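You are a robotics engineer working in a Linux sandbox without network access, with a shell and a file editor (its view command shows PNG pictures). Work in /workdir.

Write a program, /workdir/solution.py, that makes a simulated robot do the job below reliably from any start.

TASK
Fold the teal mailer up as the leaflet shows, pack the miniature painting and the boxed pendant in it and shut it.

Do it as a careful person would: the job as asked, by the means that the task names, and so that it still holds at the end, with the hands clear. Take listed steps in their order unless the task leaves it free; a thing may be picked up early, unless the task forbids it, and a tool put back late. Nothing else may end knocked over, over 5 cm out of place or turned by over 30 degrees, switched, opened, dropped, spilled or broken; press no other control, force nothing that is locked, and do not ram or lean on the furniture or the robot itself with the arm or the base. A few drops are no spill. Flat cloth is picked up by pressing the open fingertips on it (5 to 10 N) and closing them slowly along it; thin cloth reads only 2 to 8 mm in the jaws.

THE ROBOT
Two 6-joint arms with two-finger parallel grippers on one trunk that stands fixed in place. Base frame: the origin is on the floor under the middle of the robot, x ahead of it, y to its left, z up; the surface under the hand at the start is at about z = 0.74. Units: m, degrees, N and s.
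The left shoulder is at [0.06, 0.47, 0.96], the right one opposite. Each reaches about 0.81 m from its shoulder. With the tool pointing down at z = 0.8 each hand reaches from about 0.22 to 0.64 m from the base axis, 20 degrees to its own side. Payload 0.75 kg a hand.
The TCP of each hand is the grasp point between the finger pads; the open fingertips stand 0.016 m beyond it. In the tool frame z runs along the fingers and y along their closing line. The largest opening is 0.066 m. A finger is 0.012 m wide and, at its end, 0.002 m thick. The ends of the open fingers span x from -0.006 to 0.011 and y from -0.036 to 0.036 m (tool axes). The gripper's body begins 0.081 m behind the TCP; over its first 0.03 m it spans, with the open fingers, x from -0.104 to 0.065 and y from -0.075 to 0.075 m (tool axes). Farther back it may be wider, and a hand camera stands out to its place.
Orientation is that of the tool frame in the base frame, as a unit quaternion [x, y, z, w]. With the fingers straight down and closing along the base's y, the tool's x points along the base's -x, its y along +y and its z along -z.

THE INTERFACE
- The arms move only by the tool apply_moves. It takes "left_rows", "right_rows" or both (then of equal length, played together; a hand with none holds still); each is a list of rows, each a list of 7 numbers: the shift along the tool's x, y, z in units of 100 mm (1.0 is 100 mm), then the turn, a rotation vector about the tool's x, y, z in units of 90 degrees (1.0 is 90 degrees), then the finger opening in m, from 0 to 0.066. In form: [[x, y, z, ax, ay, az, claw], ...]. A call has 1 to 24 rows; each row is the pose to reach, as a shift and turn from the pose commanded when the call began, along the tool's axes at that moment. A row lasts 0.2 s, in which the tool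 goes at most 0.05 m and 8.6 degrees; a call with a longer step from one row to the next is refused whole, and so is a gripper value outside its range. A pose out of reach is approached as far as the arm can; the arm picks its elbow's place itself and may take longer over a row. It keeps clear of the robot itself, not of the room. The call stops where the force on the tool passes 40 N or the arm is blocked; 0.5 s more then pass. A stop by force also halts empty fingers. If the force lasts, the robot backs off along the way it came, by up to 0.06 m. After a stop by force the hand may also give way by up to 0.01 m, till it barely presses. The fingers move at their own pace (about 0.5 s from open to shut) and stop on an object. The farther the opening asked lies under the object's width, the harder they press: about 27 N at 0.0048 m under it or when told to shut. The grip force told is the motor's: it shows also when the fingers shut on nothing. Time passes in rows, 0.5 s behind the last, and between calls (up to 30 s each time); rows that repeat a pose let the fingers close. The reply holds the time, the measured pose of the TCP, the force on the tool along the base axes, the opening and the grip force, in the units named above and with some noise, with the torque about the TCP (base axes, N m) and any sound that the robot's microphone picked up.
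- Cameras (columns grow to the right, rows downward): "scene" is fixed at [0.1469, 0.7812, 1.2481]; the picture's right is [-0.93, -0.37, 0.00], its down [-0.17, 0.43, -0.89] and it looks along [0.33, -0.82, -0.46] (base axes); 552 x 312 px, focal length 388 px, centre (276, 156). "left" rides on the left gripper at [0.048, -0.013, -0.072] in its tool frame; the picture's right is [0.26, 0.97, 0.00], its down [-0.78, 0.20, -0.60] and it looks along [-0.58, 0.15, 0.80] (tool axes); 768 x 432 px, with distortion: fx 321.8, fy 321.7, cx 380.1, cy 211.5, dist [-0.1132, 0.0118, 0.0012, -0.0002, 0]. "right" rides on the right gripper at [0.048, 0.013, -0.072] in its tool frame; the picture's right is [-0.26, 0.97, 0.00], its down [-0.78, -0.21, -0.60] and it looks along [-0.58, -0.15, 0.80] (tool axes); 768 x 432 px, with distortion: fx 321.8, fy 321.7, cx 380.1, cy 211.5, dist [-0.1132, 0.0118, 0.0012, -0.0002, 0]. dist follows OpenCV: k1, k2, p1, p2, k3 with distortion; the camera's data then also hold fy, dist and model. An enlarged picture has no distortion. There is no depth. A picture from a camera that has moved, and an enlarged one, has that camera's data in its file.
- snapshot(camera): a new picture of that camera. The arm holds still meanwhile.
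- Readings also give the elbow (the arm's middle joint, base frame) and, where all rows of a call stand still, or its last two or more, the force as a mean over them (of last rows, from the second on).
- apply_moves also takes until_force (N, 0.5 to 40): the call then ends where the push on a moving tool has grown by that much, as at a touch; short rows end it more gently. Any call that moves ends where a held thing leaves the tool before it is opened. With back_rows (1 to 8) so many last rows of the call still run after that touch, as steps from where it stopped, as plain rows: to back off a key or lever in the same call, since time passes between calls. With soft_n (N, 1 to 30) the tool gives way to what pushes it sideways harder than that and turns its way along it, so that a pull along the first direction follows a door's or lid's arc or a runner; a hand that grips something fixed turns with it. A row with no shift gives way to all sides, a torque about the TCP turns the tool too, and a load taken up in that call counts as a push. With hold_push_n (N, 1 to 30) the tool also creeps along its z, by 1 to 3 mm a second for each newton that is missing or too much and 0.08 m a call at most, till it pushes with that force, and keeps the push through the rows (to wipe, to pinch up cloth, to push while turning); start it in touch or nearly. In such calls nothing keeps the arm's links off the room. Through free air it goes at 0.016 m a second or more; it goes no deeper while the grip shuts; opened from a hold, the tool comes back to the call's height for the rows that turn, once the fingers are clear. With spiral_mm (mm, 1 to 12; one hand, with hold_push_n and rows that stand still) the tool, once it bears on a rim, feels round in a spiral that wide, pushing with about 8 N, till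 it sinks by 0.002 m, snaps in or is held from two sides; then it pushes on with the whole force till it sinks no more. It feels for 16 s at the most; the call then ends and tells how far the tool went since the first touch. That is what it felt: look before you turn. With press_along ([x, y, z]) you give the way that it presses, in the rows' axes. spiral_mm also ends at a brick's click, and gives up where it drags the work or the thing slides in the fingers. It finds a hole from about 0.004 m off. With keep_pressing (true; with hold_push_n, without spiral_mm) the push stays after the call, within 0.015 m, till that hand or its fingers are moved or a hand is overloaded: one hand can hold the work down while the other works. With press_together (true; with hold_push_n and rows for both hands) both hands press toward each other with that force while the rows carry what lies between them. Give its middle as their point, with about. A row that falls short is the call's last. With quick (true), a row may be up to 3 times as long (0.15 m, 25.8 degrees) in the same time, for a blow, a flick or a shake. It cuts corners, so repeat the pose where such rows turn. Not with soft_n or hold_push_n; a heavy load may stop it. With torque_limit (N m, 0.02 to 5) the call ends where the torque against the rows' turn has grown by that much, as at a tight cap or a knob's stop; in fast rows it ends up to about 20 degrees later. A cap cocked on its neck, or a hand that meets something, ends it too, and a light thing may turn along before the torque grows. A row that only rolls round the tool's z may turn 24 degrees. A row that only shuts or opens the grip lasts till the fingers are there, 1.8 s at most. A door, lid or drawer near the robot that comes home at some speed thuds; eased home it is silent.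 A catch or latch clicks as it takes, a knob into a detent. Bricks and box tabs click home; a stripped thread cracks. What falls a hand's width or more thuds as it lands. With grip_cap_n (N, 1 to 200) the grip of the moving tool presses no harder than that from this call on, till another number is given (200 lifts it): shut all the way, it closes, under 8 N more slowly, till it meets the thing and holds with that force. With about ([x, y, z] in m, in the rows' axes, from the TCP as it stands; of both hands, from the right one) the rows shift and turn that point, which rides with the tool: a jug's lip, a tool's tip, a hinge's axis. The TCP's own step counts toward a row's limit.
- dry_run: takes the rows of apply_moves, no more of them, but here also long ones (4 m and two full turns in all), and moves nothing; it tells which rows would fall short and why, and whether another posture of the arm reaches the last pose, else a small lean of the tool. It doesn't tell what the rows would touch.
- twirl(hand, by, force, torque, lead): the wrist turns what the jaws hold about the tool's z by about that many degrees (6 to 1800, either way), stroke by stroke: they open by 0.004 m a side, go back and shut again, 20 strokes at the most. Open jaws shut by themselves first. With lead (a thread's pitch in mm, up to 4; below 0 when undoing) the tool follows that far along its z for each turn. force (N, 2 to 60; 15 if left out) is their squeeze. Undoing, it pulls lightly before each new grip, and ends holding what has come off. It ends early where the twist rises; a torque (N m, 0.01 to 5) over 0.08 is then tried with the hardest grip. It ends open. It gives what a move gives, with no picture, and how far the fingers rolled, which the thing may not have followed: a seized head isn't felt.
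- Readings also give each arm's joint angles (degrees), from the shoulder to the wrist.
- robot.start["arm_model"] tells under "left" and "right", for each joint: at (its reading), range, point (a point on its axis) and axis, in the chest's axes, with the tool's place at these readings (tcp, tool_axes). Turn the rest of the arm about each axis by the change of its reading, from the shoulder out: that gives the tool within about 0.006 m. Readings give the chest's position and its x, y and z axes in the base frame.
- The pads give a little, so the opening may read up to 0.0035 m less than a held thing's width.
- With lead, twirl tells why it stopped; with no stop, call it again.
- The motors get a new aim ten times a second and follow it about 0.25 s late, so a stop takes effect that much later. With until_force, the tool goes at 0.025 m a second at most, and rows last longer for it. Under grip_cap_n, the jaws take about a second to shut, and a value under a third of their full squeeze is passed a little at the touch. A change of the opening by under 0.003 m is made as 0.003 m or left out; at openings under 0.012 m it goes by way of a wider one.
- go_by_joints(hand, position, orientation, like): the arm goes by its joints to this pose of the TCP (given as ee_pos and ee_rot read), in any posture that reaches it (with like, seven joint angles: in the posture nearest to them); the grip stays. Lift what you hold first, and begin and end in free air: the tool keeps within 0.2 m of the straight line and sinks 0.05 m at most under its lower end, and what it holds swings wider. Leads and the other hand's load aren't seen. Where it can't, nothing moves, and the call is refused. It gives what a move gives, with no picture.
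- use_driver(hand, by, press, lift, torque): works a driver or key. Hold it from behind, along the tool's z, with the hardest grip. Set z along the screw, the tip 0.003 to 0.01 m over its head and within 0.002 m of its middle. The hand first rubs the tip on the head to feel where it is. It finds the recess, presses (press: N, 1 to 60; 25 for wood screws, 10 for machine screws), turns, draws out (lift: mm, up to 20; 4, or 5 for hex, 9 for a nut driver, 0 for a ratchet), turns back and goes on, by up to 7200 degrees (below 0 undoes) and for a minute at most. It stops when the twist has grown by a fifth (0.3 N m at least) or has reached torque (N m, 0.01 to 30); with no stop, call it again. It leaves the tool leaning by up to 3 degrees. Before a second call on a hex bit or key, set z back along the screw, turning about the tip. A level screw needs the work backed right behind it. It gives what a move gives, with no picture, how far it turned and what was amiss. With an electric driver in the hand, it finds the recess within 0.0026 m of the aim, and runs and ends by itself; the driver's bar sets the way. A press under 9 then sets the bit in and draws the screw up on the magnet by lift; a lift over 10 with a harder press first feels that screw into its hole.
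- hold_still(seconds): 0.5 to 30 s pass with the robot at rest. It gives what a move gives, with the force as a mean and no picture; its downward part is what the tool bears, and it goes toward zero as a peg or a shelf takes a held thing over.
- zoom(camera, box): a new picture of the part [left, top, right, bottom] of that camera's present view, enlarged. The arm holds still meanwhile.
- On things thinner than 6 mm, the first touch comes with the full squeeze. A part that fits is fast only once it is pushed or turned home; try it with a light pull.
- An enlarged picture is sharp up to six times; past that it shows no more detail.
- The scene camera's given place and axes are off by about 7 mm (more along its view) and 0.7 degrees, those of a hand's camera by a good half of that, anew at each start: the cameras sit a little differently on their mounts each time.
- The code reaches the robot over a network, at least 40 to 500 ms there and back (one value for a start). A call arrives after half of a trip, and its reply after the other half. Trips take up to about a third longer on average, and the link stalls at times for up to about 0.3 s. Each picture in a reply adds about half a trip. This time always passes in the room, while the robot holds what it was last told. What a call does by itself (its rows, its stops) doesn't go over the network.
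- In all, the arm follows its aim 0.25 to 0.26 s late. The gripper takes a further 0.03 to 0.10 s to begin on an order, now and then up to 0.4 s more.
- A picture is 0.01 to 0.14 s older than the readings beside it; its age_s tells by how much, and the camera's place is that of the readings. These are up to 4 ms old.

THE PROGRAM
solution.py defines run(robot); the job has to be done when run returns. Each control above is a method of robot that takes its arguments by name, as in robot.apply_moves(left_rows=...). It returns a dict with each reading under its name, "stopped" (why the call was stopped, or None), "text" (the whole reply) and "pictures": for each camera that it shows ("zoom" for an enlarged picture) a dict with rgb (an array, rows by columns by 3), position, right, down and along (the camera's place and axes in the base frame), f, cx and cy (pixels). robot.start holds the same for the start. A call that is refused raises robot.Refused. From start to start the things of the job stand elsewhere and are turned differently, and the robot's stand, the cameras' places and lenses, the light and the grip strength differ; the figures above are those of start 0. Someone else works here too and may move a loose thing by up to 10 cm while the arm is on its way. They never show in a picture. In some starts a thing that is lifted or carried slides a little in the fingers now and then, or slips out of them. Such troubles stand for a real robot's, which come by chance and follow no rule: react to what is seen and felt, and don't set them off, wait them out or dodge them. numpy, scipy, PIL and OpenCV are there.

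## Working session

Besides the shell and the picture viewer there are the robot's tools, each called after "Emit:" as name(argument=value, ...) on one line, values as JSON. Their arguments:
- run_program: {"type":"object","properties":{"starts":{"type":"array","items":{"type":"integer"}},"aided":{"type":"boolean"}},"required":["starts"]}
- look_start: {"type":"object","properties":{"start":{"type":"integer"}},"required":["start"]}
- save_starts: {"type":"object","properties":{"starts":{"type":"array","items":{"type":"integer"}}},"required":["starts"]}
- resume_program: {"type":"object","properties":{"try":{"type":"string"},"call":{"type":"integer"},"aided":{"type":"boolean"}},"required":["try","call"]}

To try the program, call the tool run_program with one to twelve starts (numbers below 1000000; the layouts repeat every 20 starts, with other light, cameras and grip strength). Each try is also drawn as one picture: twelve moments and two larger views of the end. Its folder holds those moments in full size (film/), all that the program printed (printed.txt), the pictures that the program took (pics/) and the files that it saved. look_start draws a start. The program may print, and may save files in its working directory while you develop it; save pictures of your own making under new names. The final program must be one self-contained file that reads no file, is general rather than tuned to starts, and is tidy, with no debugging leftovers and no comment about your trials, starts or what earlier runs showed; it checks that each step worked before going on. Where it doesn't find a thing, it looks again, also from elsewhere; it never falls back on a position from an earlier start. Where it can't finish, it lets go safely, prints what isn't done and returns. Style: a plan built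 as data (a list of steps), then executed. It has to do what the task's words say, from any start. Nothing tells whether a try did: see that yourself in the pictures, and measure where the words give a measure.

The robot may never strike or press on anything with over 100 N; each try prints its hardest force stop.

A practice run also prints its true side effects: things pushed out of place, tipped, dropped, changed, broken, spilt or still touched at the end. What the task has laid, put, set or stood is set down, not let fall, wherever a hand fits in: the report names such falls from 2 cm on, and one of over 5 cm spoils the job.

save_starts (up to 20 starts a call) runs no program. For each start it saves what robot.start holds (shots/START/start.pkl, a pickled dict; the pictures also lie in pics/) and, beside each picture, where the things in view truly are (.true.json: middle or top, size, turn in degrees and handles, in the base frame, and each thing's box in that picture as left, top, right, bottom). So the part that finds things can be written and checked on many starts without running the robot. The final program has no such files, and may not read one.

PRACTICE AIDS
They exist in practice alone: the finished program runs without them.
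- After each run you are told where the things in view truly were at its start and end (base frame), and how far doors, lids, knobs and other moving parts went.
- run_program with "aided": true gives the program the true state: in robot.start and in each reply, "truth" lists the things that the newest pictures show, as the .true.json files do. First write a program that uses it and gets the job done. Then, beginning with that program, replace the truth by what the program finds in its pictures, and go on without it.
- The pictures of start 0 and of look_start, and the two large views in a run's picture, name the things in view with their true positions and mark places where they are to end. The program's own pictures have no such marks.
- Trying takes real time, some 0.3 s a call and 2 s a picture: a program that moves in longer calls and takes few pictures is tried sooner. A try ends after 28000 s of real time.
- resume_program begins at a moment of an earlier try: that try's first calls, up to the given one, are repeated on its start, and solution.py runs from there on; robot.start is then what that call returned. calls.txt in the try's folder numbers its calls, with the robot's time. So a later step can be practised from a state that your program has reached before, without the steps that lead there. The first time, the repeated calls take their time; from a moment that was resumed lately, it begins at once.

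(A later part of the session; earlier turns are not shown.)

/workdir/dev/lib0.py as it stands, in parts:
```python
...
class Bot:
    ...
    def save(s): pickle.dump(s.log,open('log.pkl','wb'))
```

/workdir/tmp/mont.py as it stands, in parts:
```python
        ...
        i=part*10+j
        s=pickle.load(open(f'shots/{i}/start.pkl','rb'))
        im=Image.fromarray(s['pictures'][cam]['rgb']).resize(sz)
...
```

View /workdir/tmp/a.png

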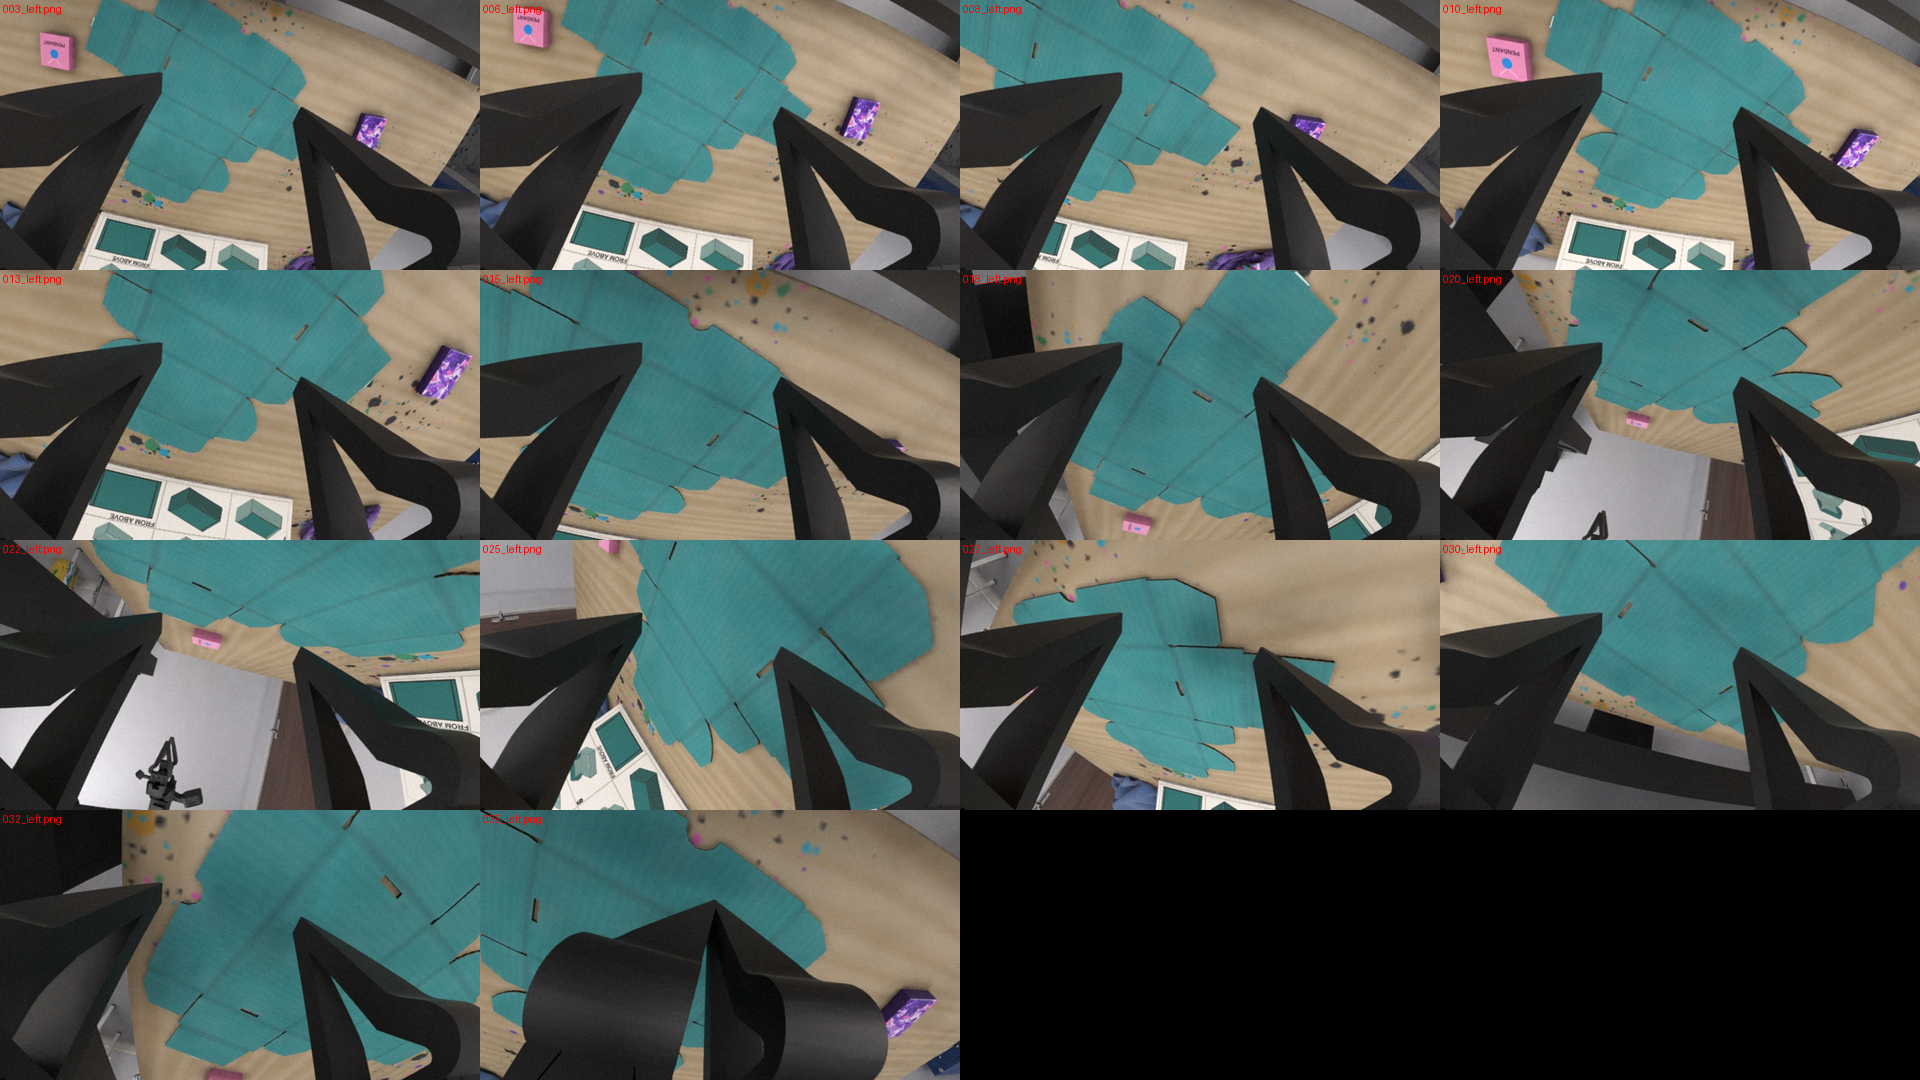

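```bash
cd /workdir; cat > dev/vis.py <<'E'
import numpy as np, cv2, json, pickle, glob
from PIL import Image
from scipy.spatial.transform import Rotation as Rot
np.set_printoptions(suppress=True, precision=4, linewidth=200)
def loadpic(f):
    p=json.load(open(f.replace('.png','.json'))); p['rgb']=np.array(Image.open(f).convert('RGB'))
    for k in('position','right','down','along'): p[k]=np.array(p[k])
    return p
def camR(p):
    R=np.array([p['right'],p['down'],p['along']]).T
    u,_,v=np.linalg.svd(R); return u@v
def proj_c(p,X):
    x=X[...,0]/X[...,2]; y=X[...,1]/X[...,2]
    if 'dist' in p:
        k1,k2,p1,p2,k3=p['dist']; r2=np.minimum(x*x+y*y,3.5); d=1+k1*r2+k2*r2*r2+k3*r2**3
        x,y=x*d+2*p1*x*y+p2*(r2+2*x*x), y*d+p1*(r2+2*y*y)+2*p2*x*y
    return np.stack([p['f']*x+p['cx']-0.5,p.get('fy',p['f'])*y+p['cy']-0.5],-1)
def proj(p,X,R=None,t=None):
    R=camR(p) if R is None else R; t=p['position'] if t is None else t
    return proj_c(p,(X-t)@R)
def rz(d): return Rot.from_euler('z',d,degrees=True).as_matrix()
def rect(p,c,yaw,R=None,t=None,s=2,box=(-230,-130,230,280),z=0.0):
    xs=np.arange(box[0],box[2],1/s)/1000; ys=np.arange(box[3],box[1],-1/s)/1000
    G=np.stack([*np.meshgrid(xs,ys),np.full((len(ys),len(xs)),z)],-1)@rz(yaw).T+c
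    uv=proj(p,G,R,t).astype(np.float32)
    return cv2.remap(p['rgb'],uv[...,0],uv[...,1],cv2.INTER_CUBIC)
E
cat > tmp/r1.py <<'E'
import sys; sys.path.insert(0,'dev')
from vis import *
c=np.array([0.35,-0.008,0.743])
ims=[]
for f in ['003_left','010_left']:
    p=loadpic(f'runs/005_start6/pics/{f}.png'); im=rect(p,c,-108.2).copy()
    for x in range(-200,201,50): cv2.line(im,((x+230)*2,0),((x+230)*2,820),(255,255,0),1)
    for y in range(-100,281,50): cv2.line(im,(0,(280-y)*2),(920,(280-y)*2),(255,255,0),1)
    ims.append(im)
Image.fromarray(np.hstack(ims)).save('tmp/a.png')
E
python3 tmp/r1.py
```

```text
(no output)
```

View /workdir/tmp/a.png

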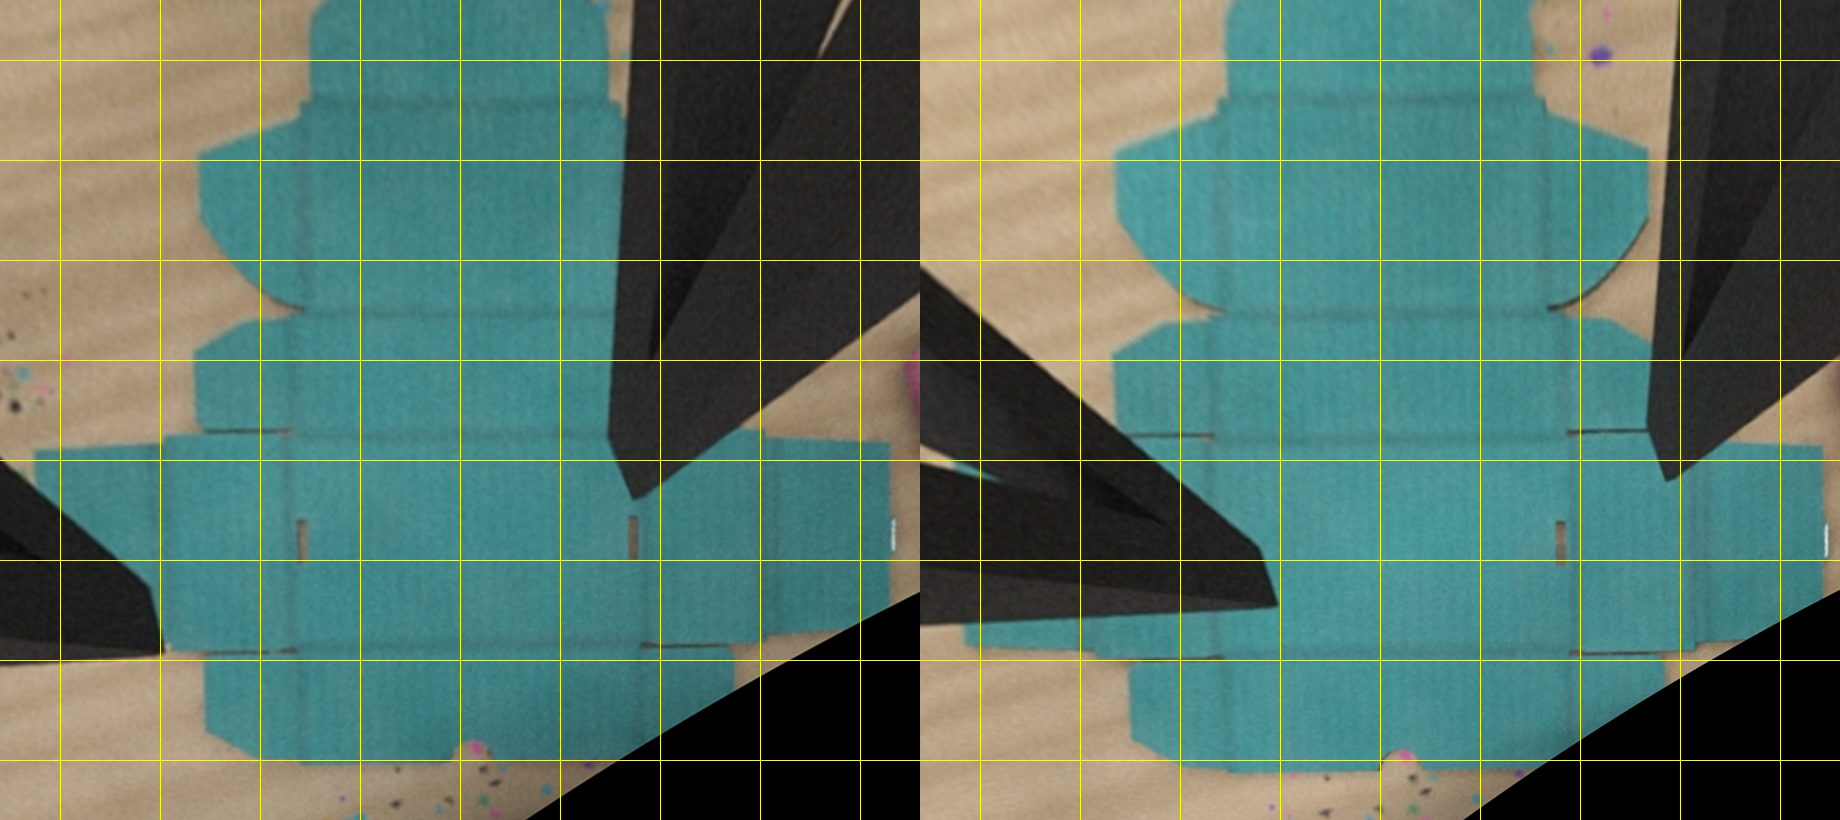

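```bash
cd /workdir; cat >> dev/vis.py <<'E'
from scipy.optimize import least_squares
from scipy.ndimage import map_coordinates, gaussian_filter, gaussian_filter1d
HALF=[[(10,-109),(84,-109)],[(87,-107),(106,-107),(129,-93),(129,-57)],[(132,-51.5),(146,-51.5)],[(148,-48),(209,-46),(209,-10)],[(209,10),(209,46),(148,48)],[(146,51.5),(132,51.5)],
      [(129,57),(129,93),(106,107),(98,107)],[(98,119),(110,131),(128,158),(128,188),(80,203)],[(73,213),(73,242),(68,254),(55,261),(0,261)]]
def outline(half=None,step=4.0):
    P=[];N=[]
    for ch in (half or HALF):
        for a,b in zip(ch[:-1],ch[1:]):
            a=np.array(a,float);b=np.array(b,float);L=np.linalg.norm(b-a);d=(b-a)/L;n=max(1,int(L/step))
            for k in range(n):
                q=a+(b-a)*(k+.5)/n
                for s in(1,-1): P.append([s*q[0],q[1],0]);N.append([s*d[1],-d[0],0])
    return np.array(P)/1000,np.array(N)
def teal(rgb):
    f=rgb.astype(np.float32); return gaussian_filter(f[...,1]-f[...,0],0.6), gaussian_filter(f.sum(2)/3,0.6)
def fitcam(p,c,yaw,R=None,t=None,half=None,verbose=False):
    P,N=outline(half); P=P@rz(yaw).T+c; N=N@rz(yaw).T
    R=camR(p) if R is None else R; t=p['position'].copy() if t is None else t
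    R0,t0=R.copy(),t.copy()
    T,L=teal(p['rgb']); H,W=T.shape; lev=np.percentile(T,97)
    for rad in (30,20,12,6,4,3,3):
        uv=proj(p,P,R,t); d=proj(p,P+N*0.001,R,t)-uv
        tg=proj(p,P+np.cross(N,[0,0,1])*0.001,R,t)-uv; tg/=np.linalg.norm(tg,axis=1)[:,None]
        n=np.stack([tg[:,1],-tg[:,0]],1); n*=np.sign((n*d).sum(1))[:,None]
        s=np.arange(-rad-7,rad+7.01,0.5); Q=uv[:,None]+n[:,None]*s[None,:,None]
        pr=map_coordinates(T,[Q[...,1],Q[...,0]],order=1,mode='nearest'); lu=map_coordinates(L,[Q[...,1],Q[...,0]],order=1,mode='nearest')
        g=-np.gradient(pr,axis=1)*2
        out=np.roll(pr,-13,1); outl=np.roll(lu,-13,1); ins=np.roll(pr,5,1)
        g=g*(out<0)*(outl>70)*(ins>0.4*lev)*(np.abs(s)<=rad)
        k=g.argmax(1); i=np.arange(len(P)); k=np.clip(k,1,len(s)-2)
        a,b,c_=g[i,k-1],g[i,k],g[i,k+1]; off=s[k]+0.5*np.clip(0.5*(a-c_)/(a-2*b+c_-1e-9),-.5,.5)
        e=uv+n*off[:,None]
        ok=(b>0.12*lev)&(e[:,0]>3)&(e[:,0]<W-4)&(e[:,1]>3)&(e[:,1]<H-4)&(((P-t)@R)[:,2]>0.03)&(np.hypot(*(((P-t)@R)[:,:2]/((P-t)@R)[:,2:]).T)<1.8)
        def res(x):
            Rn=Rot.from_rotvec(x[:3]).as_matrix()@R0; tn=t0+x[3:]
            return np.r_[((proj(p,P[ok],Rn,tn)-e[ok])*n[ok]).sum(1),x[:3]/0.05*rad/6,x[3:]/0.02*rad/6]
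        x=least_squares(res,np.r_[Rot.from_matrix(R@R0.T).as_rotvec(),t-t0],loss='cauchy',f_scale=rad/5).x
        R=Rot.from_rotvec(x[:3]).as_matrix()@R0; t=t0+x[3:]
    r=res(x)[:-6]
    return R,t,ok.sum(),np.median(np.abs(r))
E
cat > tmp/r2.py <<'E'
import sys; sys.path.insert(0,'dev')
from vis import *
c=np.array([0.35,-0.008,0.743]); yaw=-108.2
acc=0;wt=0;out={}
for f in sorted(glob.glob('runs/005_start6/pics/*[t].png')):
    p=loadpic(f); R,t,n,r=fitcam(p,c,yaw); out[f]=(R,t,n,r)
    R0=camR(p)
    print(f[-13:],n,round(r,2),(t-p['position'])*1000,np.degrees(Rot.from_matrix(R@R0.T).as_rotvec()))
    if r<0.8 and n>80:
        box=(-2,-120,220,270)
        im=rect(p,c,yaw,R,t,s=3,box=(-220,-120,220,270)).astype(float)
        m=cv2.erode((cv2.blur(im.sum(2),(21,21))>200).astype(np.uint8),np.ones((25,25)))
        xs=np.arange(-220,220,1/3)/1000; ys=np.arange(270,-120,-1/3)/1000
        G=np.stack([*np.meshgrid(xs,ys),np.zeros((len(ys),len(xs)))],-1)@rz(yaw).T+c-t
        d=np.linalg.norm(G,axis=2); w=m*(np.abs(G[...,2])/d)**4/d**4*((G@R)[...,2]/d>0.6)
        acc=acc+im*w[...,None]; wt=wt+w
pickle.dump(out,open('tmp/fits.pkl','wb'))
acc=acc+np.roll(acc[:,::-1],1,1); wt=wt+np.roll(wt[:,::-1],1,1)
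im=(acc/(wt[...,None]+1e-9)).astype(np.uint8)[:,660:]
im=cv2.resize(im,None,fx=2,fy=2,interpolation=cv2.INTER_CUBIC)
for x in range(0,221,10): cv2.line(im,(x*6,0),(x*6,3000),(255,255,0) if x%50==0 else (120,120,120),1); cv2.putText(im,str(x),(x*6+2,1160),0,0.4,(0,0,0)); cv2.putText(im,str(x),(x*6+2,1190),0,0.4,(0,0,0))
for y in range(-120,271,10): cv2.line(im,(0,(270-y)*6),(1400,(270-y)*6),(255,255,0) if y%50==0 else (120,120,120),1); cv2.putText(im,str(y),(2,(270-y)*6-2),0,0.4,(0,0,0))
Image.fromarray(np.hstack([im[:1170,:840],im[1170:]])).save('tmp/a.png')
E
python3 tmp/r2.py
```

```text
/000_left.png 175 0.39 [-4.2562  8.1135 -7.7966] [-0.8647  1.0226 -0.35  ]
000_right.png 178 0.39 [ -3.7403   8.5165 -12.7151] [-2.5602 -3.9047  1.6223]
/003_left.png 215 0.45 [ 2.4509  5.2612 -3.8713] [ 0.2005  1.6453 -0.67  ]
/006_left.png 194 0.42 [ 4.7468 12.3988 -3.5952] [-0.5351  1.8683 -1.2087]
/008_left.png 177 0.32 [ 3.6256  1.5353 -3.9224] [0.5865 1.7528 1.1016]
/010_left.png 233 0.49 [ 5.6583  9.4949 -4.9155] [ 0.3761  1.6584 -0.6999]
/013_left.png 149 0.38 [ 5.1224  5.9376 -5.3613] [ 0.4955  1.6828 -0.0999]
/015_left.png 148 0.36 [ 7.2854  8.2588 -4.7856] [0.2676 1.6883 0.8821]
/018_left.png 188 0.44 [ 6.7816  2.0969 -5.1129] [-0.8897  2.4829  0.8058]
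/020_left.png 189 0.28 [ 8.0719  0.2978 -3.7675] [-2.0974  1.5935  0.4764]
/022_left.png 161 0.39 [10.8052 -1.0534 -1.2278] [-2.4602  1.4535  0.361 ]
/025_left.png 151 0.57 [ 7.164  -2.2956 -2.1652] [-1.7846  0.3825  1.8333]
/027_left.png 230 0.52 [ 7.014  -0.603  -2.1909] [-1.0436  1.9246  1.4675]
/030_left.png 145 0.28 [ 1.1772  4.1499 -5.7267] [-1.0136  2.6688  0.178 ]
/032_left.png 140 0.36 [10.3096  5.2746 -4.2176] [-0.3157  2.6184  0.7387]
/035_left.png 95 0.28 [ 6.7698  8.92   -4.7858] [-0.1176  1.4018  0.8246]
040_right.png 278 0.46 [-10.2441  11.8605 -16.3361] [-2.3193 -4.5764  0.233 ]
042_right.png 219 0.48 [-11.7276  12.1424 -16.232 ] [-2.4766 -4.374  -0.3792]
044_right.png 201 0.55 [ -5.8225   6.0346 -14.0113] [-1.847  -4.4157  2.8458]
047_right.png 252 0.47 [ -6.5817   9.1372 -16.2303] [-1.7343 -4.2531 -0.0074]
049_right.png 175 0.44 [ -7.4277   9.7412 -13.6163] [-2.4639 -4.1313  0.688 ]
051_right.png 227 0.46 [ -4.6419   5.6843 -11.2167] [-1.2564 -3.83    3.1806]
054_right.png 201 0.41 [-3.2841  5.4386 -5.9338] [-2.4166 -3.1857  3.4407]
056_right.png 161 0.33 [-8.1014  9.5785 -7.7445] [-2.8317 -2.5517  3.6424]
058_right.png 134 0.27 [-11.5706   5.8605  -9.4538] [-2.581  -2.7933  4.0272]
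061_right.png 120 0.4 [-13.0625   8.9179 -14.3145] [-1.9341 -2.7345  4.4875]
063_right.png 166 0.32 [-5.3136  6.3315 -8.436 ] [-2.1029 -2.4282  4.4445]
066_right.png 153 0.4 [-4.4791  7.9497 -4.4093] [-3.0471 -3.5819  1.7593]
068_right.png 100 0.23 [-4.5151  3.9269 -8.6358] [-1.5841 -3.8997  3.444 ]
071_right.png 151 0.42 [ -4.4885   8.6082 -11.2793] [-1.8155 -3.5338  3.1429]
```

View /workdir/tmp/a.png

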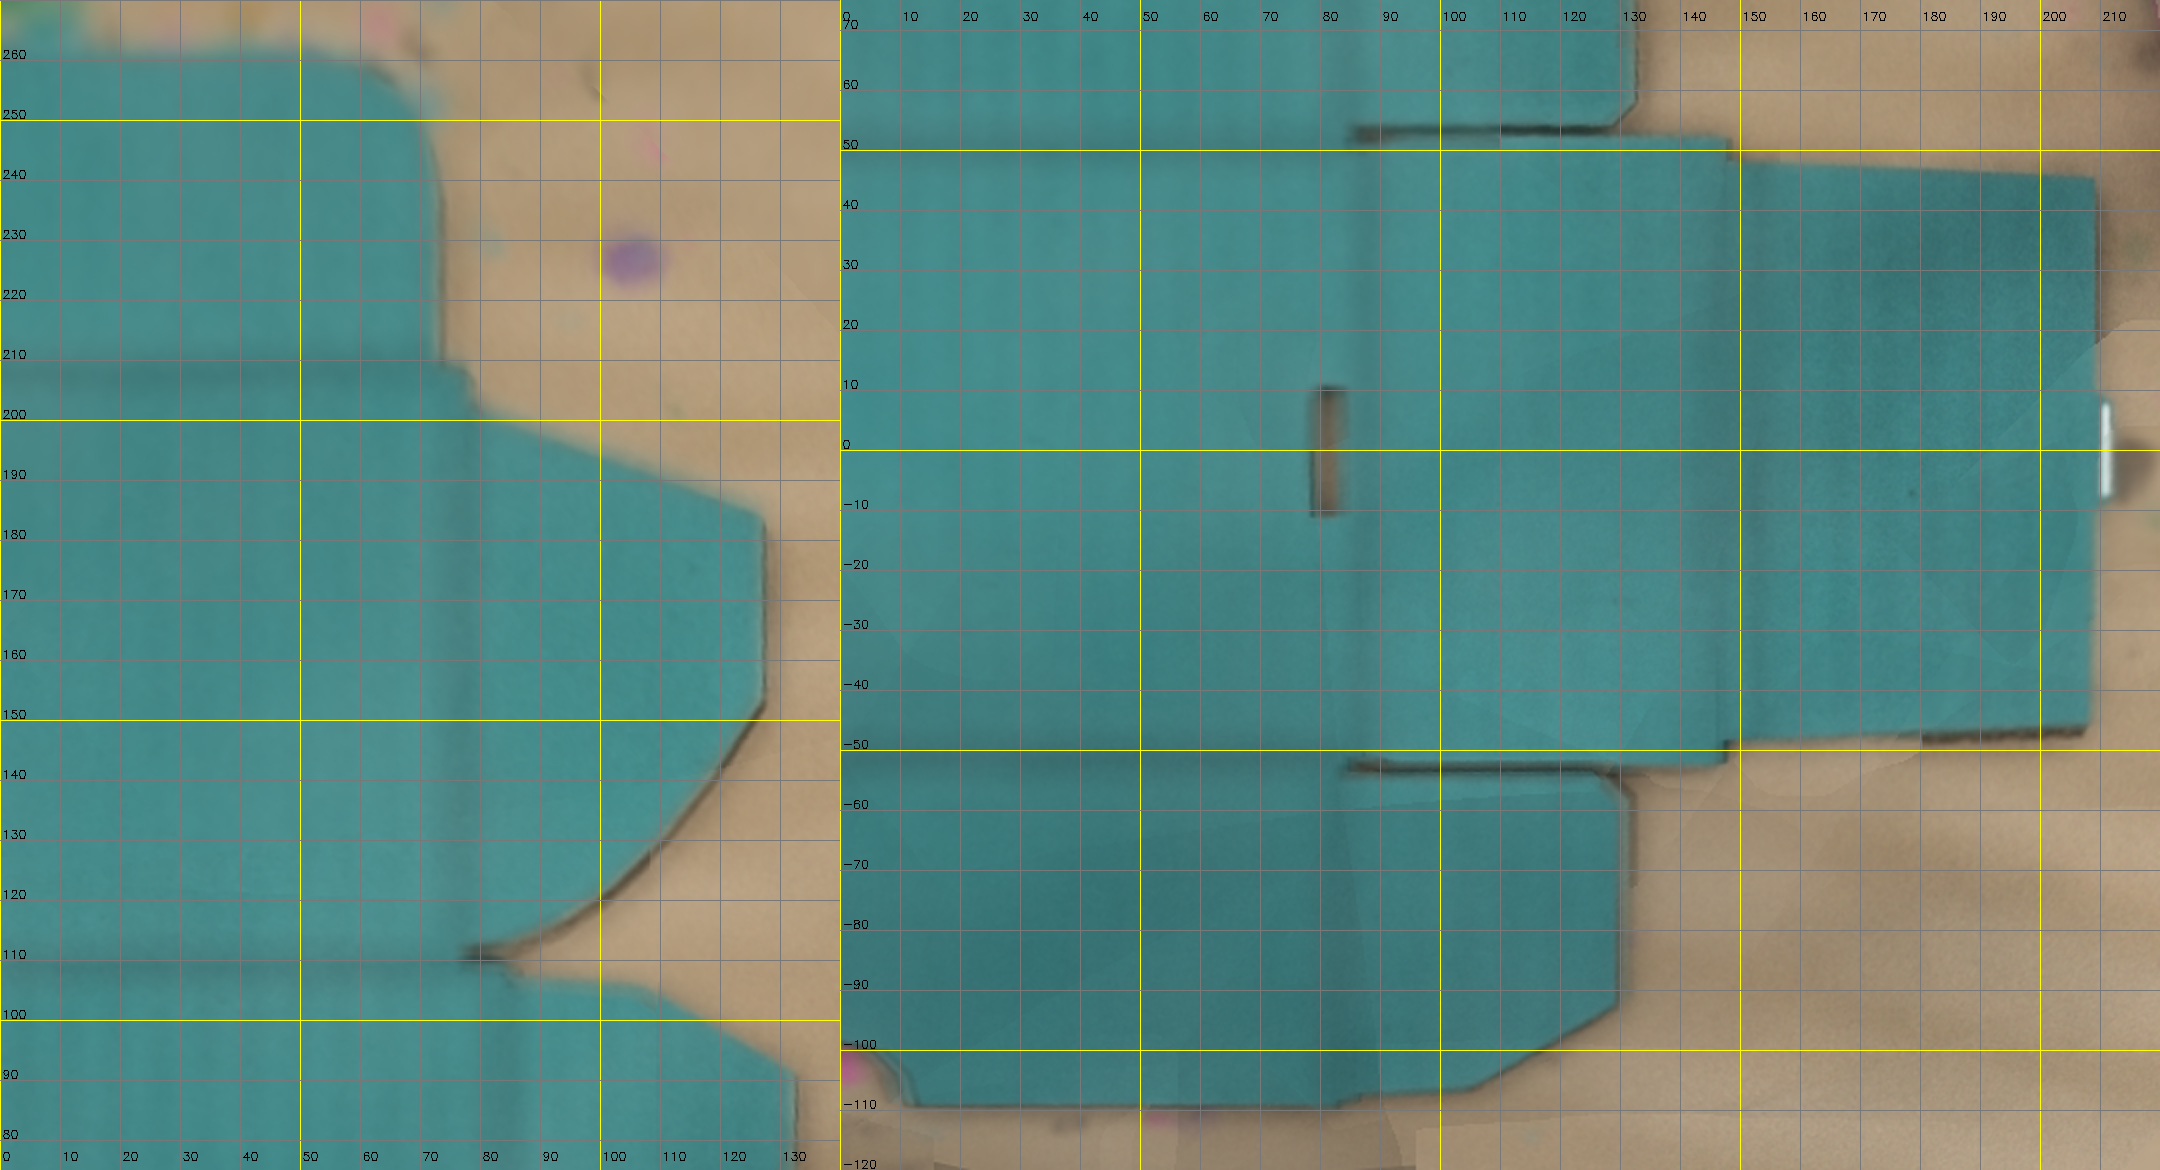

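```bash
cd /workdir; python3 - <<'E'
s=open('dev/vis.py').read()
a=s.index('HALF=');b=s.index('def outline')
s=s[:a]+'''HALF=[[(13,-110.3),(82,-110.3)],[(88,-108.3),(106.5,-107),(133,-93),(133,-59)],[(135,-52.7),(147,-52.7)],[(151,-48.6),(210.5,-46),(210.5,-12)],[(210.5,12),(210.5,46),(151,48.6)],[(147,52.7),(135,52.7)],
      [(133,59),(133,93),(106.5,107),(100,107.4)],[(100,121),(110,131),(120,144),(127.7,154.5),(127.7,185.5),(81,202.5)],[(73.5,214),(73.5,238),(70,251),(63,259),(52,263),(0,263)]]
'''+s[b:]
s=s.replace("return R,t,ok.sum(),np.median(np.abs(r))","fitcam.last=(ok,e,n)\n    return R,t,ok.sum(),np.median(np.abs(r))")
open('dev/vis.py','w').write(s)
E
cat > tmp/r3.py <<'E'
import sys; sys.path.insert(0,'dev')
from vis import *
c=np.array([0.35,-0.008,0.743]); yaw=-108.2
fits=pickle.load(open('tmp/fits.pkl','rb'))
P,N=outline(); seg=[];names=[]
for ch in HALF:
    for a,b in zip(ch[:-1],ch[1:]):
        n=max(1,int(np.linalg.norm(np.subtract(b,a))/4)); seg+= [len(names)]*(2*n); names.append((a,b))
seg=np.array(seg); D=[]
for f in fits:
    p=loadpic(f); R,t,n,r=fitcam(p,c,yaw,*fits[f][:2]); fits[f]=(R,t,n,r); D.append((p,R,t,*fitcam.last))
print([round(v[3],2) for v in fits.values()])
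Pw=P@rz(yaw).T+c; Nw=N@rz(yaw).T
def res(x):
    o=x[:len(names)]; bias=x[len(names)]; out=[o*0.3]
    for i,(p,R,t,ok,e,n) in enumerate(D):
        y=x[len(names)+1+6*i:][:6]
        out.append(((proj(p,(Pw+Nw*o[seg][:,None]/1000)[ok],Rot.from_rotvec(y[:3]/1000).as_matrix()@R,t+y[3:]/1000)-e[ok])*n[ok]).sum(1)+bias)
    return np.concatenate(out)
s=least_squares(res,np.zeros(len(names)+1+6*len(D)),loss='cauchy',f_scale=0.4)
for n,o in zip(names,s.x): print(n,round(o,2))
print('bias',s.x[len(names)],np.median(np.abs(s.fun)))
for i,f in enumerate(fits):
    y=s.x[len(names)+1+6*i:][:6]; R,t=fits[f][:2]; fits[f]=(Rot.from_rotvec(y[:3]/1000).as_matrix()@R,t+y[3:]/1000)
pickle.dump(fits,open('tmp/fits2.pkl','wb'))
E
python3 tmp/r3.py
cat > tmp/k1.py <<'E'
import sys; sys.path.insert(0,'dev')
from vis import *
fits=pickle.load(open('tmp/fits2.pkl','rb'))
log=pickle.load(open('runs/005_start6/log.pkl','rb'))
st=pickle.load(open('shots/6/start.pkl','rb'))
def fk(m,q):
    R=np.eye(3);t=np.zeros(3);ax=[];pt=[]
    for j in range(7):
        a=np.array(m['axis'][j]);p=np.array(m['point'][j])
        ax.append(R@a);pt.append(R@p+t+[0,0,.96])
        if j==2: continue
        Q=Rot.from_rotvec(a*np.radians(q[j]-m['at'][j])).as_matrix()
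        t=t+R@(p-Q@p); R=R@Q
    return R@np.array(m['tcp'])+t+[0,0,.96],R@np.array(m['tool_axes']).T,np.array(ax),np.array(pt)
for h in('left','right'):
    fs=[f for f in fits if h in f]; L=[st]+[l for l in log if l['tag']=='snap '+h]
    rows=[]
    for f,l in zip(fs,L):
        p=loadpic(f); R,t=fits[f]; q=l[h+'_joint angles']; tcp,Rt,ax,pt=fk(st['arm_model'][h],q)
        Rr=Rot.from_quat(l[h+'_ee_rot']).as_matrix(); pr=np.array(l[h+'_ee_pos'])
        w=Rot.from_matrix(R@camR(p).T).as_rotvec(); d=t-p['position']+np.cross(w,pr-p['position'])
        J=np.vstack([np.cross(ax,pr-pt).T,ax.T])[:,[0,1,3,4,5,6]]
        dq=np.linalg.solve(J,np.r_[d,w])
        cm=(pr-l['cmd'][h][0])*1000 if 'cmd' in l else np.zeros(3)
        print(f[-13:-4],'fk',((tcp-pr)*1000).round(1),'cmd',cm.round(1),'d',(d*1000).round(1),'wtool',np.degrees(Rr.T@w).round(1),'dq',np.degrees(dq).round(2),np.array(q)[[0,1,3,4,5,6]].round(0))
E
python3 tmp/k1.py
```

```text
[np.float64(0.21), np.float64(0.21), np.float64(0.18), np.float64(0.14), np.float64(0.24), np.float64(0.24), np.float64(0.29), np.float64(0.27), np.float64(0.19), np.float64(0.14), np.float64(0.22), np.float64(0.22), np.float64(0.2), np.float64(0.14), np.float64(0.21), np.float64(0.25), np.float64(0.29), np.float64(0.27), np.float64(0.31), np.float64(0.24), np.float64(0.31), np.float64(0.28), np.float64(0.23), np.float64(0.17), np.float64(0.11), np.float64(0.24), np.float64(0.15), np.float64(0.26), np.float64(0.08), np.float64(0.28)]
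((13, -110.3), (82, -110.3)) 0.22
((88, -108.3), (106.5, -107)) 0.09
((106.5, -107), (133, -93)) -0.08
((133, -93), (133, -59)) -0.6
((135, -52.7), (147, -52.7)) 0.4
((151, -48.6), (210.5, -46)) 0.21
((210.5, -46), (210.5, -12)) 0.63
((210.5, 12), (210.5, 46)) 0.61
((210.5, 46), (151, 48.6)) -0.06
((147, 52.7), (135, 52.7)) 0.15
((133, 59), (133, 93)) -0.69
((133, 93), (106.5, 107)) -0.2
((106.5, 107), (100, 107.4)) -0.15
((100, 121), (110, 131)) -0.63
((110, 131), (120, 144)) -0.28
((120, 144), (127.7, 154.5)) -0.67
((127.7, 154.5), (127.7, 185.5)) -0.83
((127.7, 185.5), (81, 202.5)) -0.02
((73.5, 214), (73.5, 238)) -1.08
((73.5, 238), (70, 251)) -0.22
((70, 251), (63, 259)) 0.27
((63, 259), (52, 263)) 0.22
((52, 263), (0, 263)) -0.11
bias -0.04444868225045212 0.12257447332906446
/000_left fk [ 0.   0.1 -0.1] cmd [0. 0. 0.] d [ 1.8  7.9 -2. ] wtool [0.7 2.5 0.5] dq [-2.11 -0.27  0.75  2.34  0.56 -2.46] [50.  8. 80.  0. 93. 50.]Traceback (most recent call last):
  File "/workdir/tmp/k1.py", line 19, in <module>
    p=loadpic(f); R,t=fits[f]; q=l[h+'_joint angles']; tcp,Rt,ax,pt=fk(st['arm_model'][h],q)
                                 ~^^^^^^^^^^^^^^^^^^^
KeyError: 'left_joint angles'
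```

```bash
cd /workdir; python3 - <<'E'
import pickle
log=pickle.load(open('runs/005_start6/log.pkl','rb'))
print(log[2].keys(), log[2]['text']); print(log[1].keys()); print('truth' in log[1], len(log[1].get('truth',[])))
E
sed -i "s/L=\[st\]+\[l for l in log if l\['tag'\]=='snap '+h\]/L=[st]+[log[i-1] for i,l in enumerate(log) if l['tag']=='snap '+h]/" tmp/k1.py; python3 tmp/k1.py
```

```text
dict_keys(['stopped', 'text', 'taken', 'truth', 'tag', 'cmd']) taken
dict_keys(['stopped', 'text', 'clock', 'left_ee_pos', 'left_ee_rot', 'left_force', 'left_mean force', 'left_torque', 'left_finger_gap', 'left_grasp_force', 'left_joint angles', 'left_elbow', 'right_ee_pos', 'right_ee_rot', 'right_force', 'right_mean force', 'right_torque', 'right_finger_gap', 'right_grasp_force', 'right_joint angles', 'right_elbow', "left joints allow a turn about the tool's z of", 'chest position', 'chest axes', 'truth', 'tag', 'cmd'])
True 16
/000_left fk [ 0.   0.1 -0.1] cmd [0. 0. 0.] d [ 1.8  7.9 -2. ] wtool [0.7 2.5 0.5] dq [-2.11 -0.27  0.75  2.34  0.56 -2.46] [50.  8. 80.  0. 93. 50.]
/003_left fk [-0.4 -0.1  0.1] cmd [ 1.5  1.9 -1.8] d [ 2.8  9.2 -0.8] wtool [0.1 2.3 1. ] dq [-1.5  -1.49  3.16  1.97 -0.47 -2.15] [ 60.  43.  36.   9. 106.  62.]
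/006_left fk [ 0.3  0.3 -0.5] cmd [-22.2   1.8   7.1] d [ 2.8 10.2 -1.4] wtool [0.2 2.1 1.3] dq [ -1.48 -10.48  21.4    1.21  -9.68  -3.82] [ 56.  55.  16.   9. 115.  60.]
/008_left fk [ 0.6 -0.1  0.6] cmd [-24.5   0.7   1.7] d [ 2.2  9.1 -2.5] wtool [ 0.2  2.3 -0.4] dq [-1.83 -0.42  1.19  2.16  0.2  -2.13] [60. 18. 92.  0. 70. 59.]
/010_left fk [0.5 0.  0. ] cmd [-25.4  30.7  11.2] d [ 4.2 10.4 -2.4] wtool [-0.2  2.2  0.9] dq [ -1.44 -13.59  27.64   2.04 -13.04  -1.77] [ 68.  60.  15.  -0. 104.  68.]
/013_left fk [-0.   0.1  0.1] cmd [-23.3  30.   10. ] d [ 3.1 10.  -2.2] wtool [0.3 2.3 0.7] dq [-1.51 -3.75  7.81  2.14 -3.13 -1.86] [57. 59. 22. -0. 99. 57.]
/015_left fk [-0.2  0.  -0.3] cmd [-26.8  29.2  -0.4] d [ 3.6 10.3 -2.3] wtool [-0.1  2.2 -0.7] dq [-1.68 -0.6   1.59  2.15 -0.02 -1.95] [66. 34. 82. -0. 65. 66.]
/018_left fk [-0.3 -0.3 -0.4] cmd [-25.7  29.6   2.4] d [ 4.5  2.8 -2.8] wtool [ 2.7 -0.8 -0.8] dq [-1.79  1.1  -1.28  2.93  1.39 -2.44] [ 49.  29.  92.   0.  60. -41.]
/020_left fk [ 0.3 -0.1  0.2] cmd [-26.1  27.9   3.2] d [ 7.4 -1.9  0.8] wtool [ 1.5 -1.8 -1.4] dq [-1.59  1.34 -1.72  3.17  2.3  -2.36] [ 39.  21. 112.  42.  36. -82.]
/022_left fk [ 0.3  0.2 -0.1] cmd [-27.   30.   11.5] d [11.4 -2.2  3.8] wtool [ 1.  -2.1 -1.4] dq [-1.74  1.29 -2.13  1.56  2.93 -0.79] [  46.   31.  103.   73.   31. -105.]
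/025_left fk [0.3 0.2 0. ] cmd [-26.5  27.7   2.2] d [9.3 0.5 0.1] wtool [ 2.2 -0.2 -1.4] dq [-1.57  1.09 -0.56  3.65  1.77 -3.06] [ 42.  27. 115.  82.  32. -29.]
/027_left fk [ 0.   0.4 -0.5] cmd [-25.3  28.8   4.8] d [ 6.7  2.9 -2.6] wtool [ 1.9  0.2 -1.7] dq [-2.13  1.03 -0.71  4.07  1.31 -3.97] [ 46.  20. 119.  29.  30. -23.]
/030_left fk [-0.1 -0.1  0.1] cmd [-25.9  28.9  10.3] d [-0.   0.6 -2.3] wtool [ 0.2 -3.2  0.1] dq [-0.97  2.02 -3.41  2.68  3.12 -1.33] [  50.   52.   43.    0.   85. -119.]
/032_left fk [0.3 0.3 0.2] cmd [-24.6  30.8  -0.8] d [ 5.7  3.9 -3.2] wtool [ 2.7 -0.2 -0.9] dq [-1.79  0.78 -0.77  2.77  1.02 -2.29] [ 64.  40.  81.  -0.  61. -26.]
/035_left fk [ 0.3 -0.2 -0.4] cmd [-24.2  31.3   0.1] d [ 3.7  9.6 -2.7] wtool [-0.1  2.1 -0.8] dq [-1.61 -0.3   1.19  2.06  0.13 -1.81] [64. 39. 82. -0. 60. 64.]
000_right fk [-0.2  0.4 -0.1] cmd [0. 0. 0.] d [ 1.5  5.9 -5.2] wtool [ 2.6 -3.7 -1.6] dq [ 2.57  0.93 -0.28 -4.5  -0.99  1.3 ] [51. 10. 85.  0. 86. 50.]
040_right fk [ 0. -0. -0.] cmd [-0.1  0.8 -1. ] d [-2.1  7.5 -8.9] wtool [ 2.  -3.9  0.1] dq [ 2.18  1.62 -1.7  -4.41 -0.27  0.96] [ 60.  44.  34.   9. 107.  62.]
042_right fk [-0.4  0.   0.4] cmd [-23.1  -0.2   8.1] d [-3.7  6.8 -9.2] wtool [ 2.  -3.7  0.7] dq [ 2.16 -0.62  2.7  -4.59 -2.46  0.55] [ 57.  56.  14.   9. 116.  60.]
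044_right fk [ 0.2 -0.2  0. ] cmd [-24.4  -1.6   0.2] d [ 0.7  6.4 -6.2] wtool [ 1.9 -3.8 -2.8] dq [ 2.34  1.29 -0.72 -4.55 -0.85  1.17] [60. 18. 93.  0. 70. 60.]
047_right fk [-0.6 -0.  -0.1] cmd [-25.  -29.5   6.8] d [-2.8  5.6 -8.3] wtool [ 1.4 -4.  -0.1] dq [ 1.92  2.69 -3.71 -4.37  0.8   0.79] [ 68.  60.  17.  -0. 103.  68.]
049_right fk [0.1 0.3 0.8] cmd [-23.1 -31.1  -1.6] d [-2.2  6.4 -7.2] wtool [ 2.2 -3.9 -0.7] dq [ 2.06  1.86 -2.26 -4.51  0.12  0.81] [57. 59. 25. -0. 97. 57.]
051_right fk [ 0.5 -0.   0.4] cmd [-25.4 -30.7  -2.3] d [-0.7  6.7 -6.8] wtool [ 1.4 -3.8 -3.2] dq [ 2.07  1.49 -1.24 -4.49 -0.5   0.91] [66. 34. 83. -0. 64. 66.]
054_right fk [-0.1  0.1 -0.3] cmd [-26.2 -30.4   0.4] d [-1.5  3.  -5.4] wtool [ 3.1  2.5 -3.4] dq [ 2.15  0.7  -0.02 -4.56 -0.75  1.04] [ 49.  28.  93.  -0.  60. -41.]
056_right fk [ 0.1  0.1 -0.1] cmd [-26.7 -28.6   0.6] d [-9.7  4.3 -9.6] wtool [-0.   2.7 -4.6] dq [ 2.37  0.7   0.05 -4.17 -1.41  0.55] [ 39.  21. 112.  43.  35. -84.]
058_right fk [ 0.3 -0.3  0.4] cmd [-25.6 -30.3   9.8] d [-14.9   6.2 -11.6] wtool [-1.4  2.6 -4.7] dq [ 2.17  0.96 -0.47 -3.86 -1.02 -0.07] [  45.   32.  104.   75.   31. -108.]
061_right fk [-0.1 -0.1  0.1] cmd [-26.3 -28.1   0.1] d [-14.7   8.7  -8.9] wtool [ 2.4  1.7 -4.6] dq [ 2.58  0.86 -0.78 -3.57 -1.34  0.21] [ 42.  27. 115.  84.  32. -30.]
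063_right fk [-0.5 -0.5 -0.6] cmd [-24.5 -28.5   3.3] d [-7.6  5.6 -7.3] wtool [ 1.9  1.  -4.9] dq [ 2.54  0.99 -0.38 -4.48 -1.24  1.22] [ 46.  20. 120.  30.  29. -24.]
066_right fk [ 0.4 -0.   0.1] cmd [-25.3 -30.2   9. ] d [-0.3  1.7 -6.5] wtool [-2.2  4.2 -1.7] dq [ 1.78  0.47  0.32 -4.75 -0.91  0.58] [  50.   52.   44.    0.   84. -120.]
068_right fk [0.  0.1 0. ] cmd [-24.5 -30.3  -2. ] d [-2.4  3.2 -6.7] wtool [ 3.4  1.8 -3.5] dq [ 1.97  1.02 -0.47 -4.43 -0.5   0.76] [ 64.  39.  82.   0.  59. -26.]
071_right fk [ 0.1  0.2 -0.1] cmd [-25.1 -31.6  -1.9] d [-1.2  6.2 -7.1] wtool [ 1.5 -3.6 -3.4] dq [ 2.04  1.43 -1.17 -4.52 -0.51  0.95] [64. 39. 82.  0. 60. 64.]
```

```bash
cd /workdir; cat > tmp/k2.py <<'E'
exec(open('tmp/k1.py').read().split("for h in('left'")[0])
for h in('left','right'):
    fs=[f for f in fits if h in f]; L=[st]+[log[i-1] for i,l in enumerate(log) if l['tag']=='snap '+h]
    D=[]
    for f,l in zip(fs,L):
        p=loadpic(f); R,t=fits[f]; q=l[h+'_joint angles']; tcp,Rt,ax,pt=fk(st['arm_model'][h],q)
        Rr=Rot.from_quat(l[h+'_ee_rot']).as_matrix(); pr=np.array(l[h+'_ee_pos'])
        w=Rot.from_matrix(R@camR(p).T).as_rotvec(); d=t-p['position']
        idx=[0,1,3,4,5,6]
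        Jq=np.vstack([np.cross(ax,p['position']-pt).T,ax.T])[:,idx]
        Jm=np.zeros((6,6)); Jm[:3,:3]=Rr; Jm[3:,3:]=Rr
        m=[(pt[3]+pt[1])/2,(pt[3]+pt[5])/2,pt[6]]; ms=[0.8,0.8,0.9]
        tau=[sum(ms[k]*np.cross(m[k]-pt[j],[0,0,-9.8])@ax[j] for k in range(3) if k>=lo) for j,lo in zip(idx,[0,0,1,2,2,2])]
        Jf=np.vstack([np.cross(ax,pr-pt).T,ax.T])[:,idx]
        fr=Jf.T@np.r_[l[h+'_force'],l[h+'_torque']]
        Jb=np.zeros((6,6)); Jb[:3,:3]=np.eye(3); Jb[3:,3:]=np.eye(3); Jb[:3,3:]=np.cross(np.eye(3),p['position']-[0.35,0,.74]).T
        D.append((np.r_[d,w],Jq,Jm,Jq*np.array(tau),Jb,Jq*fr,Rr,pr-p['position'],fr,tau))
    for name,use in (('q',[1]),('q+mount',[1,2]),('q+m+grav',[1,2,3]),('q+m+grav+base',[1,2,3,4]),('q+m+g+fr',[1,2,3,5])):
        W=np.diag([1,1,1,.15,.15,.15])/0.0005
        pri={1:[.04]*6,2:[.003]*3+[.006]*3,3:[.005]*3+[.01]*3,4:[.001]*3+[.003]*3,5:[.003]*3+[.02]*3}
        A=np.vstack([W@np.hstack([d[u] for u in use]) for d in D]); y=np.concatenate([W@d[0] for d in D]); pr_=np.concatenate([pri[u] for u in use])
        x=np.linalg.solve(A.T@A+np.diag(1/pr_**2),A.T@y)
        r=np.array([d[0]-np.hstack([d[u] for u in use])@x for d in D])
        tip=np.array([ri[:3]+np.cross(ri[3:],d[7]) for ri,d in zip(r,D)])
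        print(h,name,'tip rms mm',(tip.std(0)*1000).round(2),'rot',np.degrees(r[:,3:].std(0)).round(2))
        print('    q',np.degrees(x[:6]).round(2),'rest',(x[6:]*1000).round(1))
    print(np.array([d[8] for d in D]).round(2)[:8])
E
python3 tmp/k2.py
cat > tmp/lay.py <<'E'
import sys; sys.path.insert(0,'dev')
from vis import *
ims=[]
for i in range(20):
    s=pickle.load(open(f'shots/{i}/start.pkl','rb')); acc=None
    for c in('left','right','scene'):
        p=s['pictures'][c]; im=rect(p,np.array([0,0,0.74]),-90,s=0.35,box=(-650,50,650,850))
        if acc is None: acc=im
        else:
            m=acc.sum(2)<170; acc[m]=im[m]
    acc=acc.copy()
    for x in range(100,850,100): cv2.line(acc,(0,int((850-x)*.35)),(12,int((850-x)*.35)),(255,0,0),1);cv2.line(acc,(222,int((850-x)*.35)),(232,int((850-x)*.35)),(255,0,0),1)
    cv2.putText(acc,str(i),(5,20),0,0.7,(255,255,0),2); ims.append(acc)
Image.fromarray(np.vstack([np.hstack(ims[k:k+4]) for k in range(0,20,4)])).save('tmp/a.png')
E
python3 tmp/lay.py
```

```text
left q tip rms mm [1.65 3.74 1.07] rot [0.18 0.49 0.17]
    q [-1.56  0.64 -0.69  2.41  1.65 -2.27] rest []
left q+mount tip rms mm [0.55 0.67 0.33] rot [0.1  0.15 0.05]
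    q [-1.27  0.25 -0.45  2.35  1.64 -1.58] rest [-1.5  4.7  2.9  5.  -6.6 -0.5]
left q+m+grav tip rms mm [0.51 0.65 0.23] rot [0.12 0.1  0.08]
    q [-1.26  0.48 -0.45  2.32  1.61 -1.61] rest [-1.5  4.8  2.6  5.  -6.7 -0.5  0.  -0.4 -0.1 -9.5 -6.8  0. ]
left q+m+grav+base tip rms mm [0.25 0.3  0.24] rot [0.05 0.06 0.05]
    q [-1.09  0.04  0.03  2.33  1.52 -1.08] rest [-1.3  4.2  3.9  3.6 -7.3 -0.3  0.  -0.  -1.2 -1.6  0.5  0.   1.3  0.3  0.3 -0.3  1.6 -6.3]
left q+m+g+fr tip rms mm [0.53 0.5  0.2 ] rot [0.14 0.12 0.06]
    q [-1.26  0.46 -0.73  2.32  1.61 -1.61] rest [-1.4  4.7  2.4  5.2 -6.8 -0.5  0.  -0.3  1.2 -7.8 -8.2  0.  -0.2  0.2 -0.5  4.7 -0.1 -8.1]
[[ 0.01 -0.24 -0.03 -0.    0.13  0.01]
 [ 0.52  2.12  3.84 -0.11  3.19  0.02]
 [ 0.08  0.45  0.99 -0.09  1.36  0.01]
 [-0.17  0.6  -2.65 -0.03 -1.95  0.  ]
 [-0.41 -0.18  0.56 -0.04  1.15 -0.05]
 [-0.12  0.37  0.89 -0.12  1.1   0.02]
 [-0.09  0.18 -3.23  0.01 -2.29  0.01]
 [ 0.26  0.91 -0.96  0.04 -1.24 -0.03]]
right q tip rms mm [1.44 1.82 0.91] rot [0.15 0.28 0.08]
    q [ 2.11  1.07 -0.66 -4.51 -0.66  0.99] rest []
right q+mount tip rms mm [0.89 0.49 0.48] rot [0.12 0.18 0.08]
    q [ 1.89  0.75 -0.62 -4.5  -0.49  0.68] rest [ 1.   2.5  2.9  0.4  0.8 -0.3]
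right q+m+grav tip rms mm [0.83 0.5  0.49] rot [0.11 0.16 0.09]
    q [ 1.9   0.67 -0.7  -4.52 -0.46  0.7 ] rest [ 1.   2.5  3.   0.2  1.  -0.3  0.   0.1  0.4  1.6 13.7  0. ]
right q+m+grav+base tip rms mm [0.2  0.42 0.21] rot [0.03 0.06 0.05]
    q [ 1.58  0.85 -0.61 -4.24 -0.34  0.09] rest [ 0.8  1.8  2.6 -3.   0.5 -0.3  0.  -0.3  0.2  0.6  0.3  0.  -0.5  1.  -0.3 -4.1 -5.3 -4.5]
right q+m+g+fr tip rms mm [0.75 0.51 0.45] rot [0.12 0.15 0.11]
    q [ 1.91  0.7  -0.92 -4.51 -0.49  0.71] rest [ 1.   2.3  2.5  0.1  0.9 -0.3  0.   0.2  1.5 -1.2 13.2  0.  -2.1  0.  -0.4  1.   0.6 11.2]
[[ 0.06 -0.14 -0.06  0.04  0.06  0.  ]
 [ 0.41  0.29  1.21  0.01  1.29  0.03]
 [-0.08 -0.51  0.11 -0.07  0.66  0.09]
 [-0.69 -0.04 -2.98 -0.22 -1.94  0.02]
 [ 0.31  0.08  0.78  0.21  1.25 -0.02]
 [-0.08  1.    0.19 -0.09 -0.48  0.01]
 [ 0.08  0.55 -2.78  0.13 -2.16  0.04]
 [-0.23  0.3  -2.73 -0.13 -1.89 -0.01]]
```

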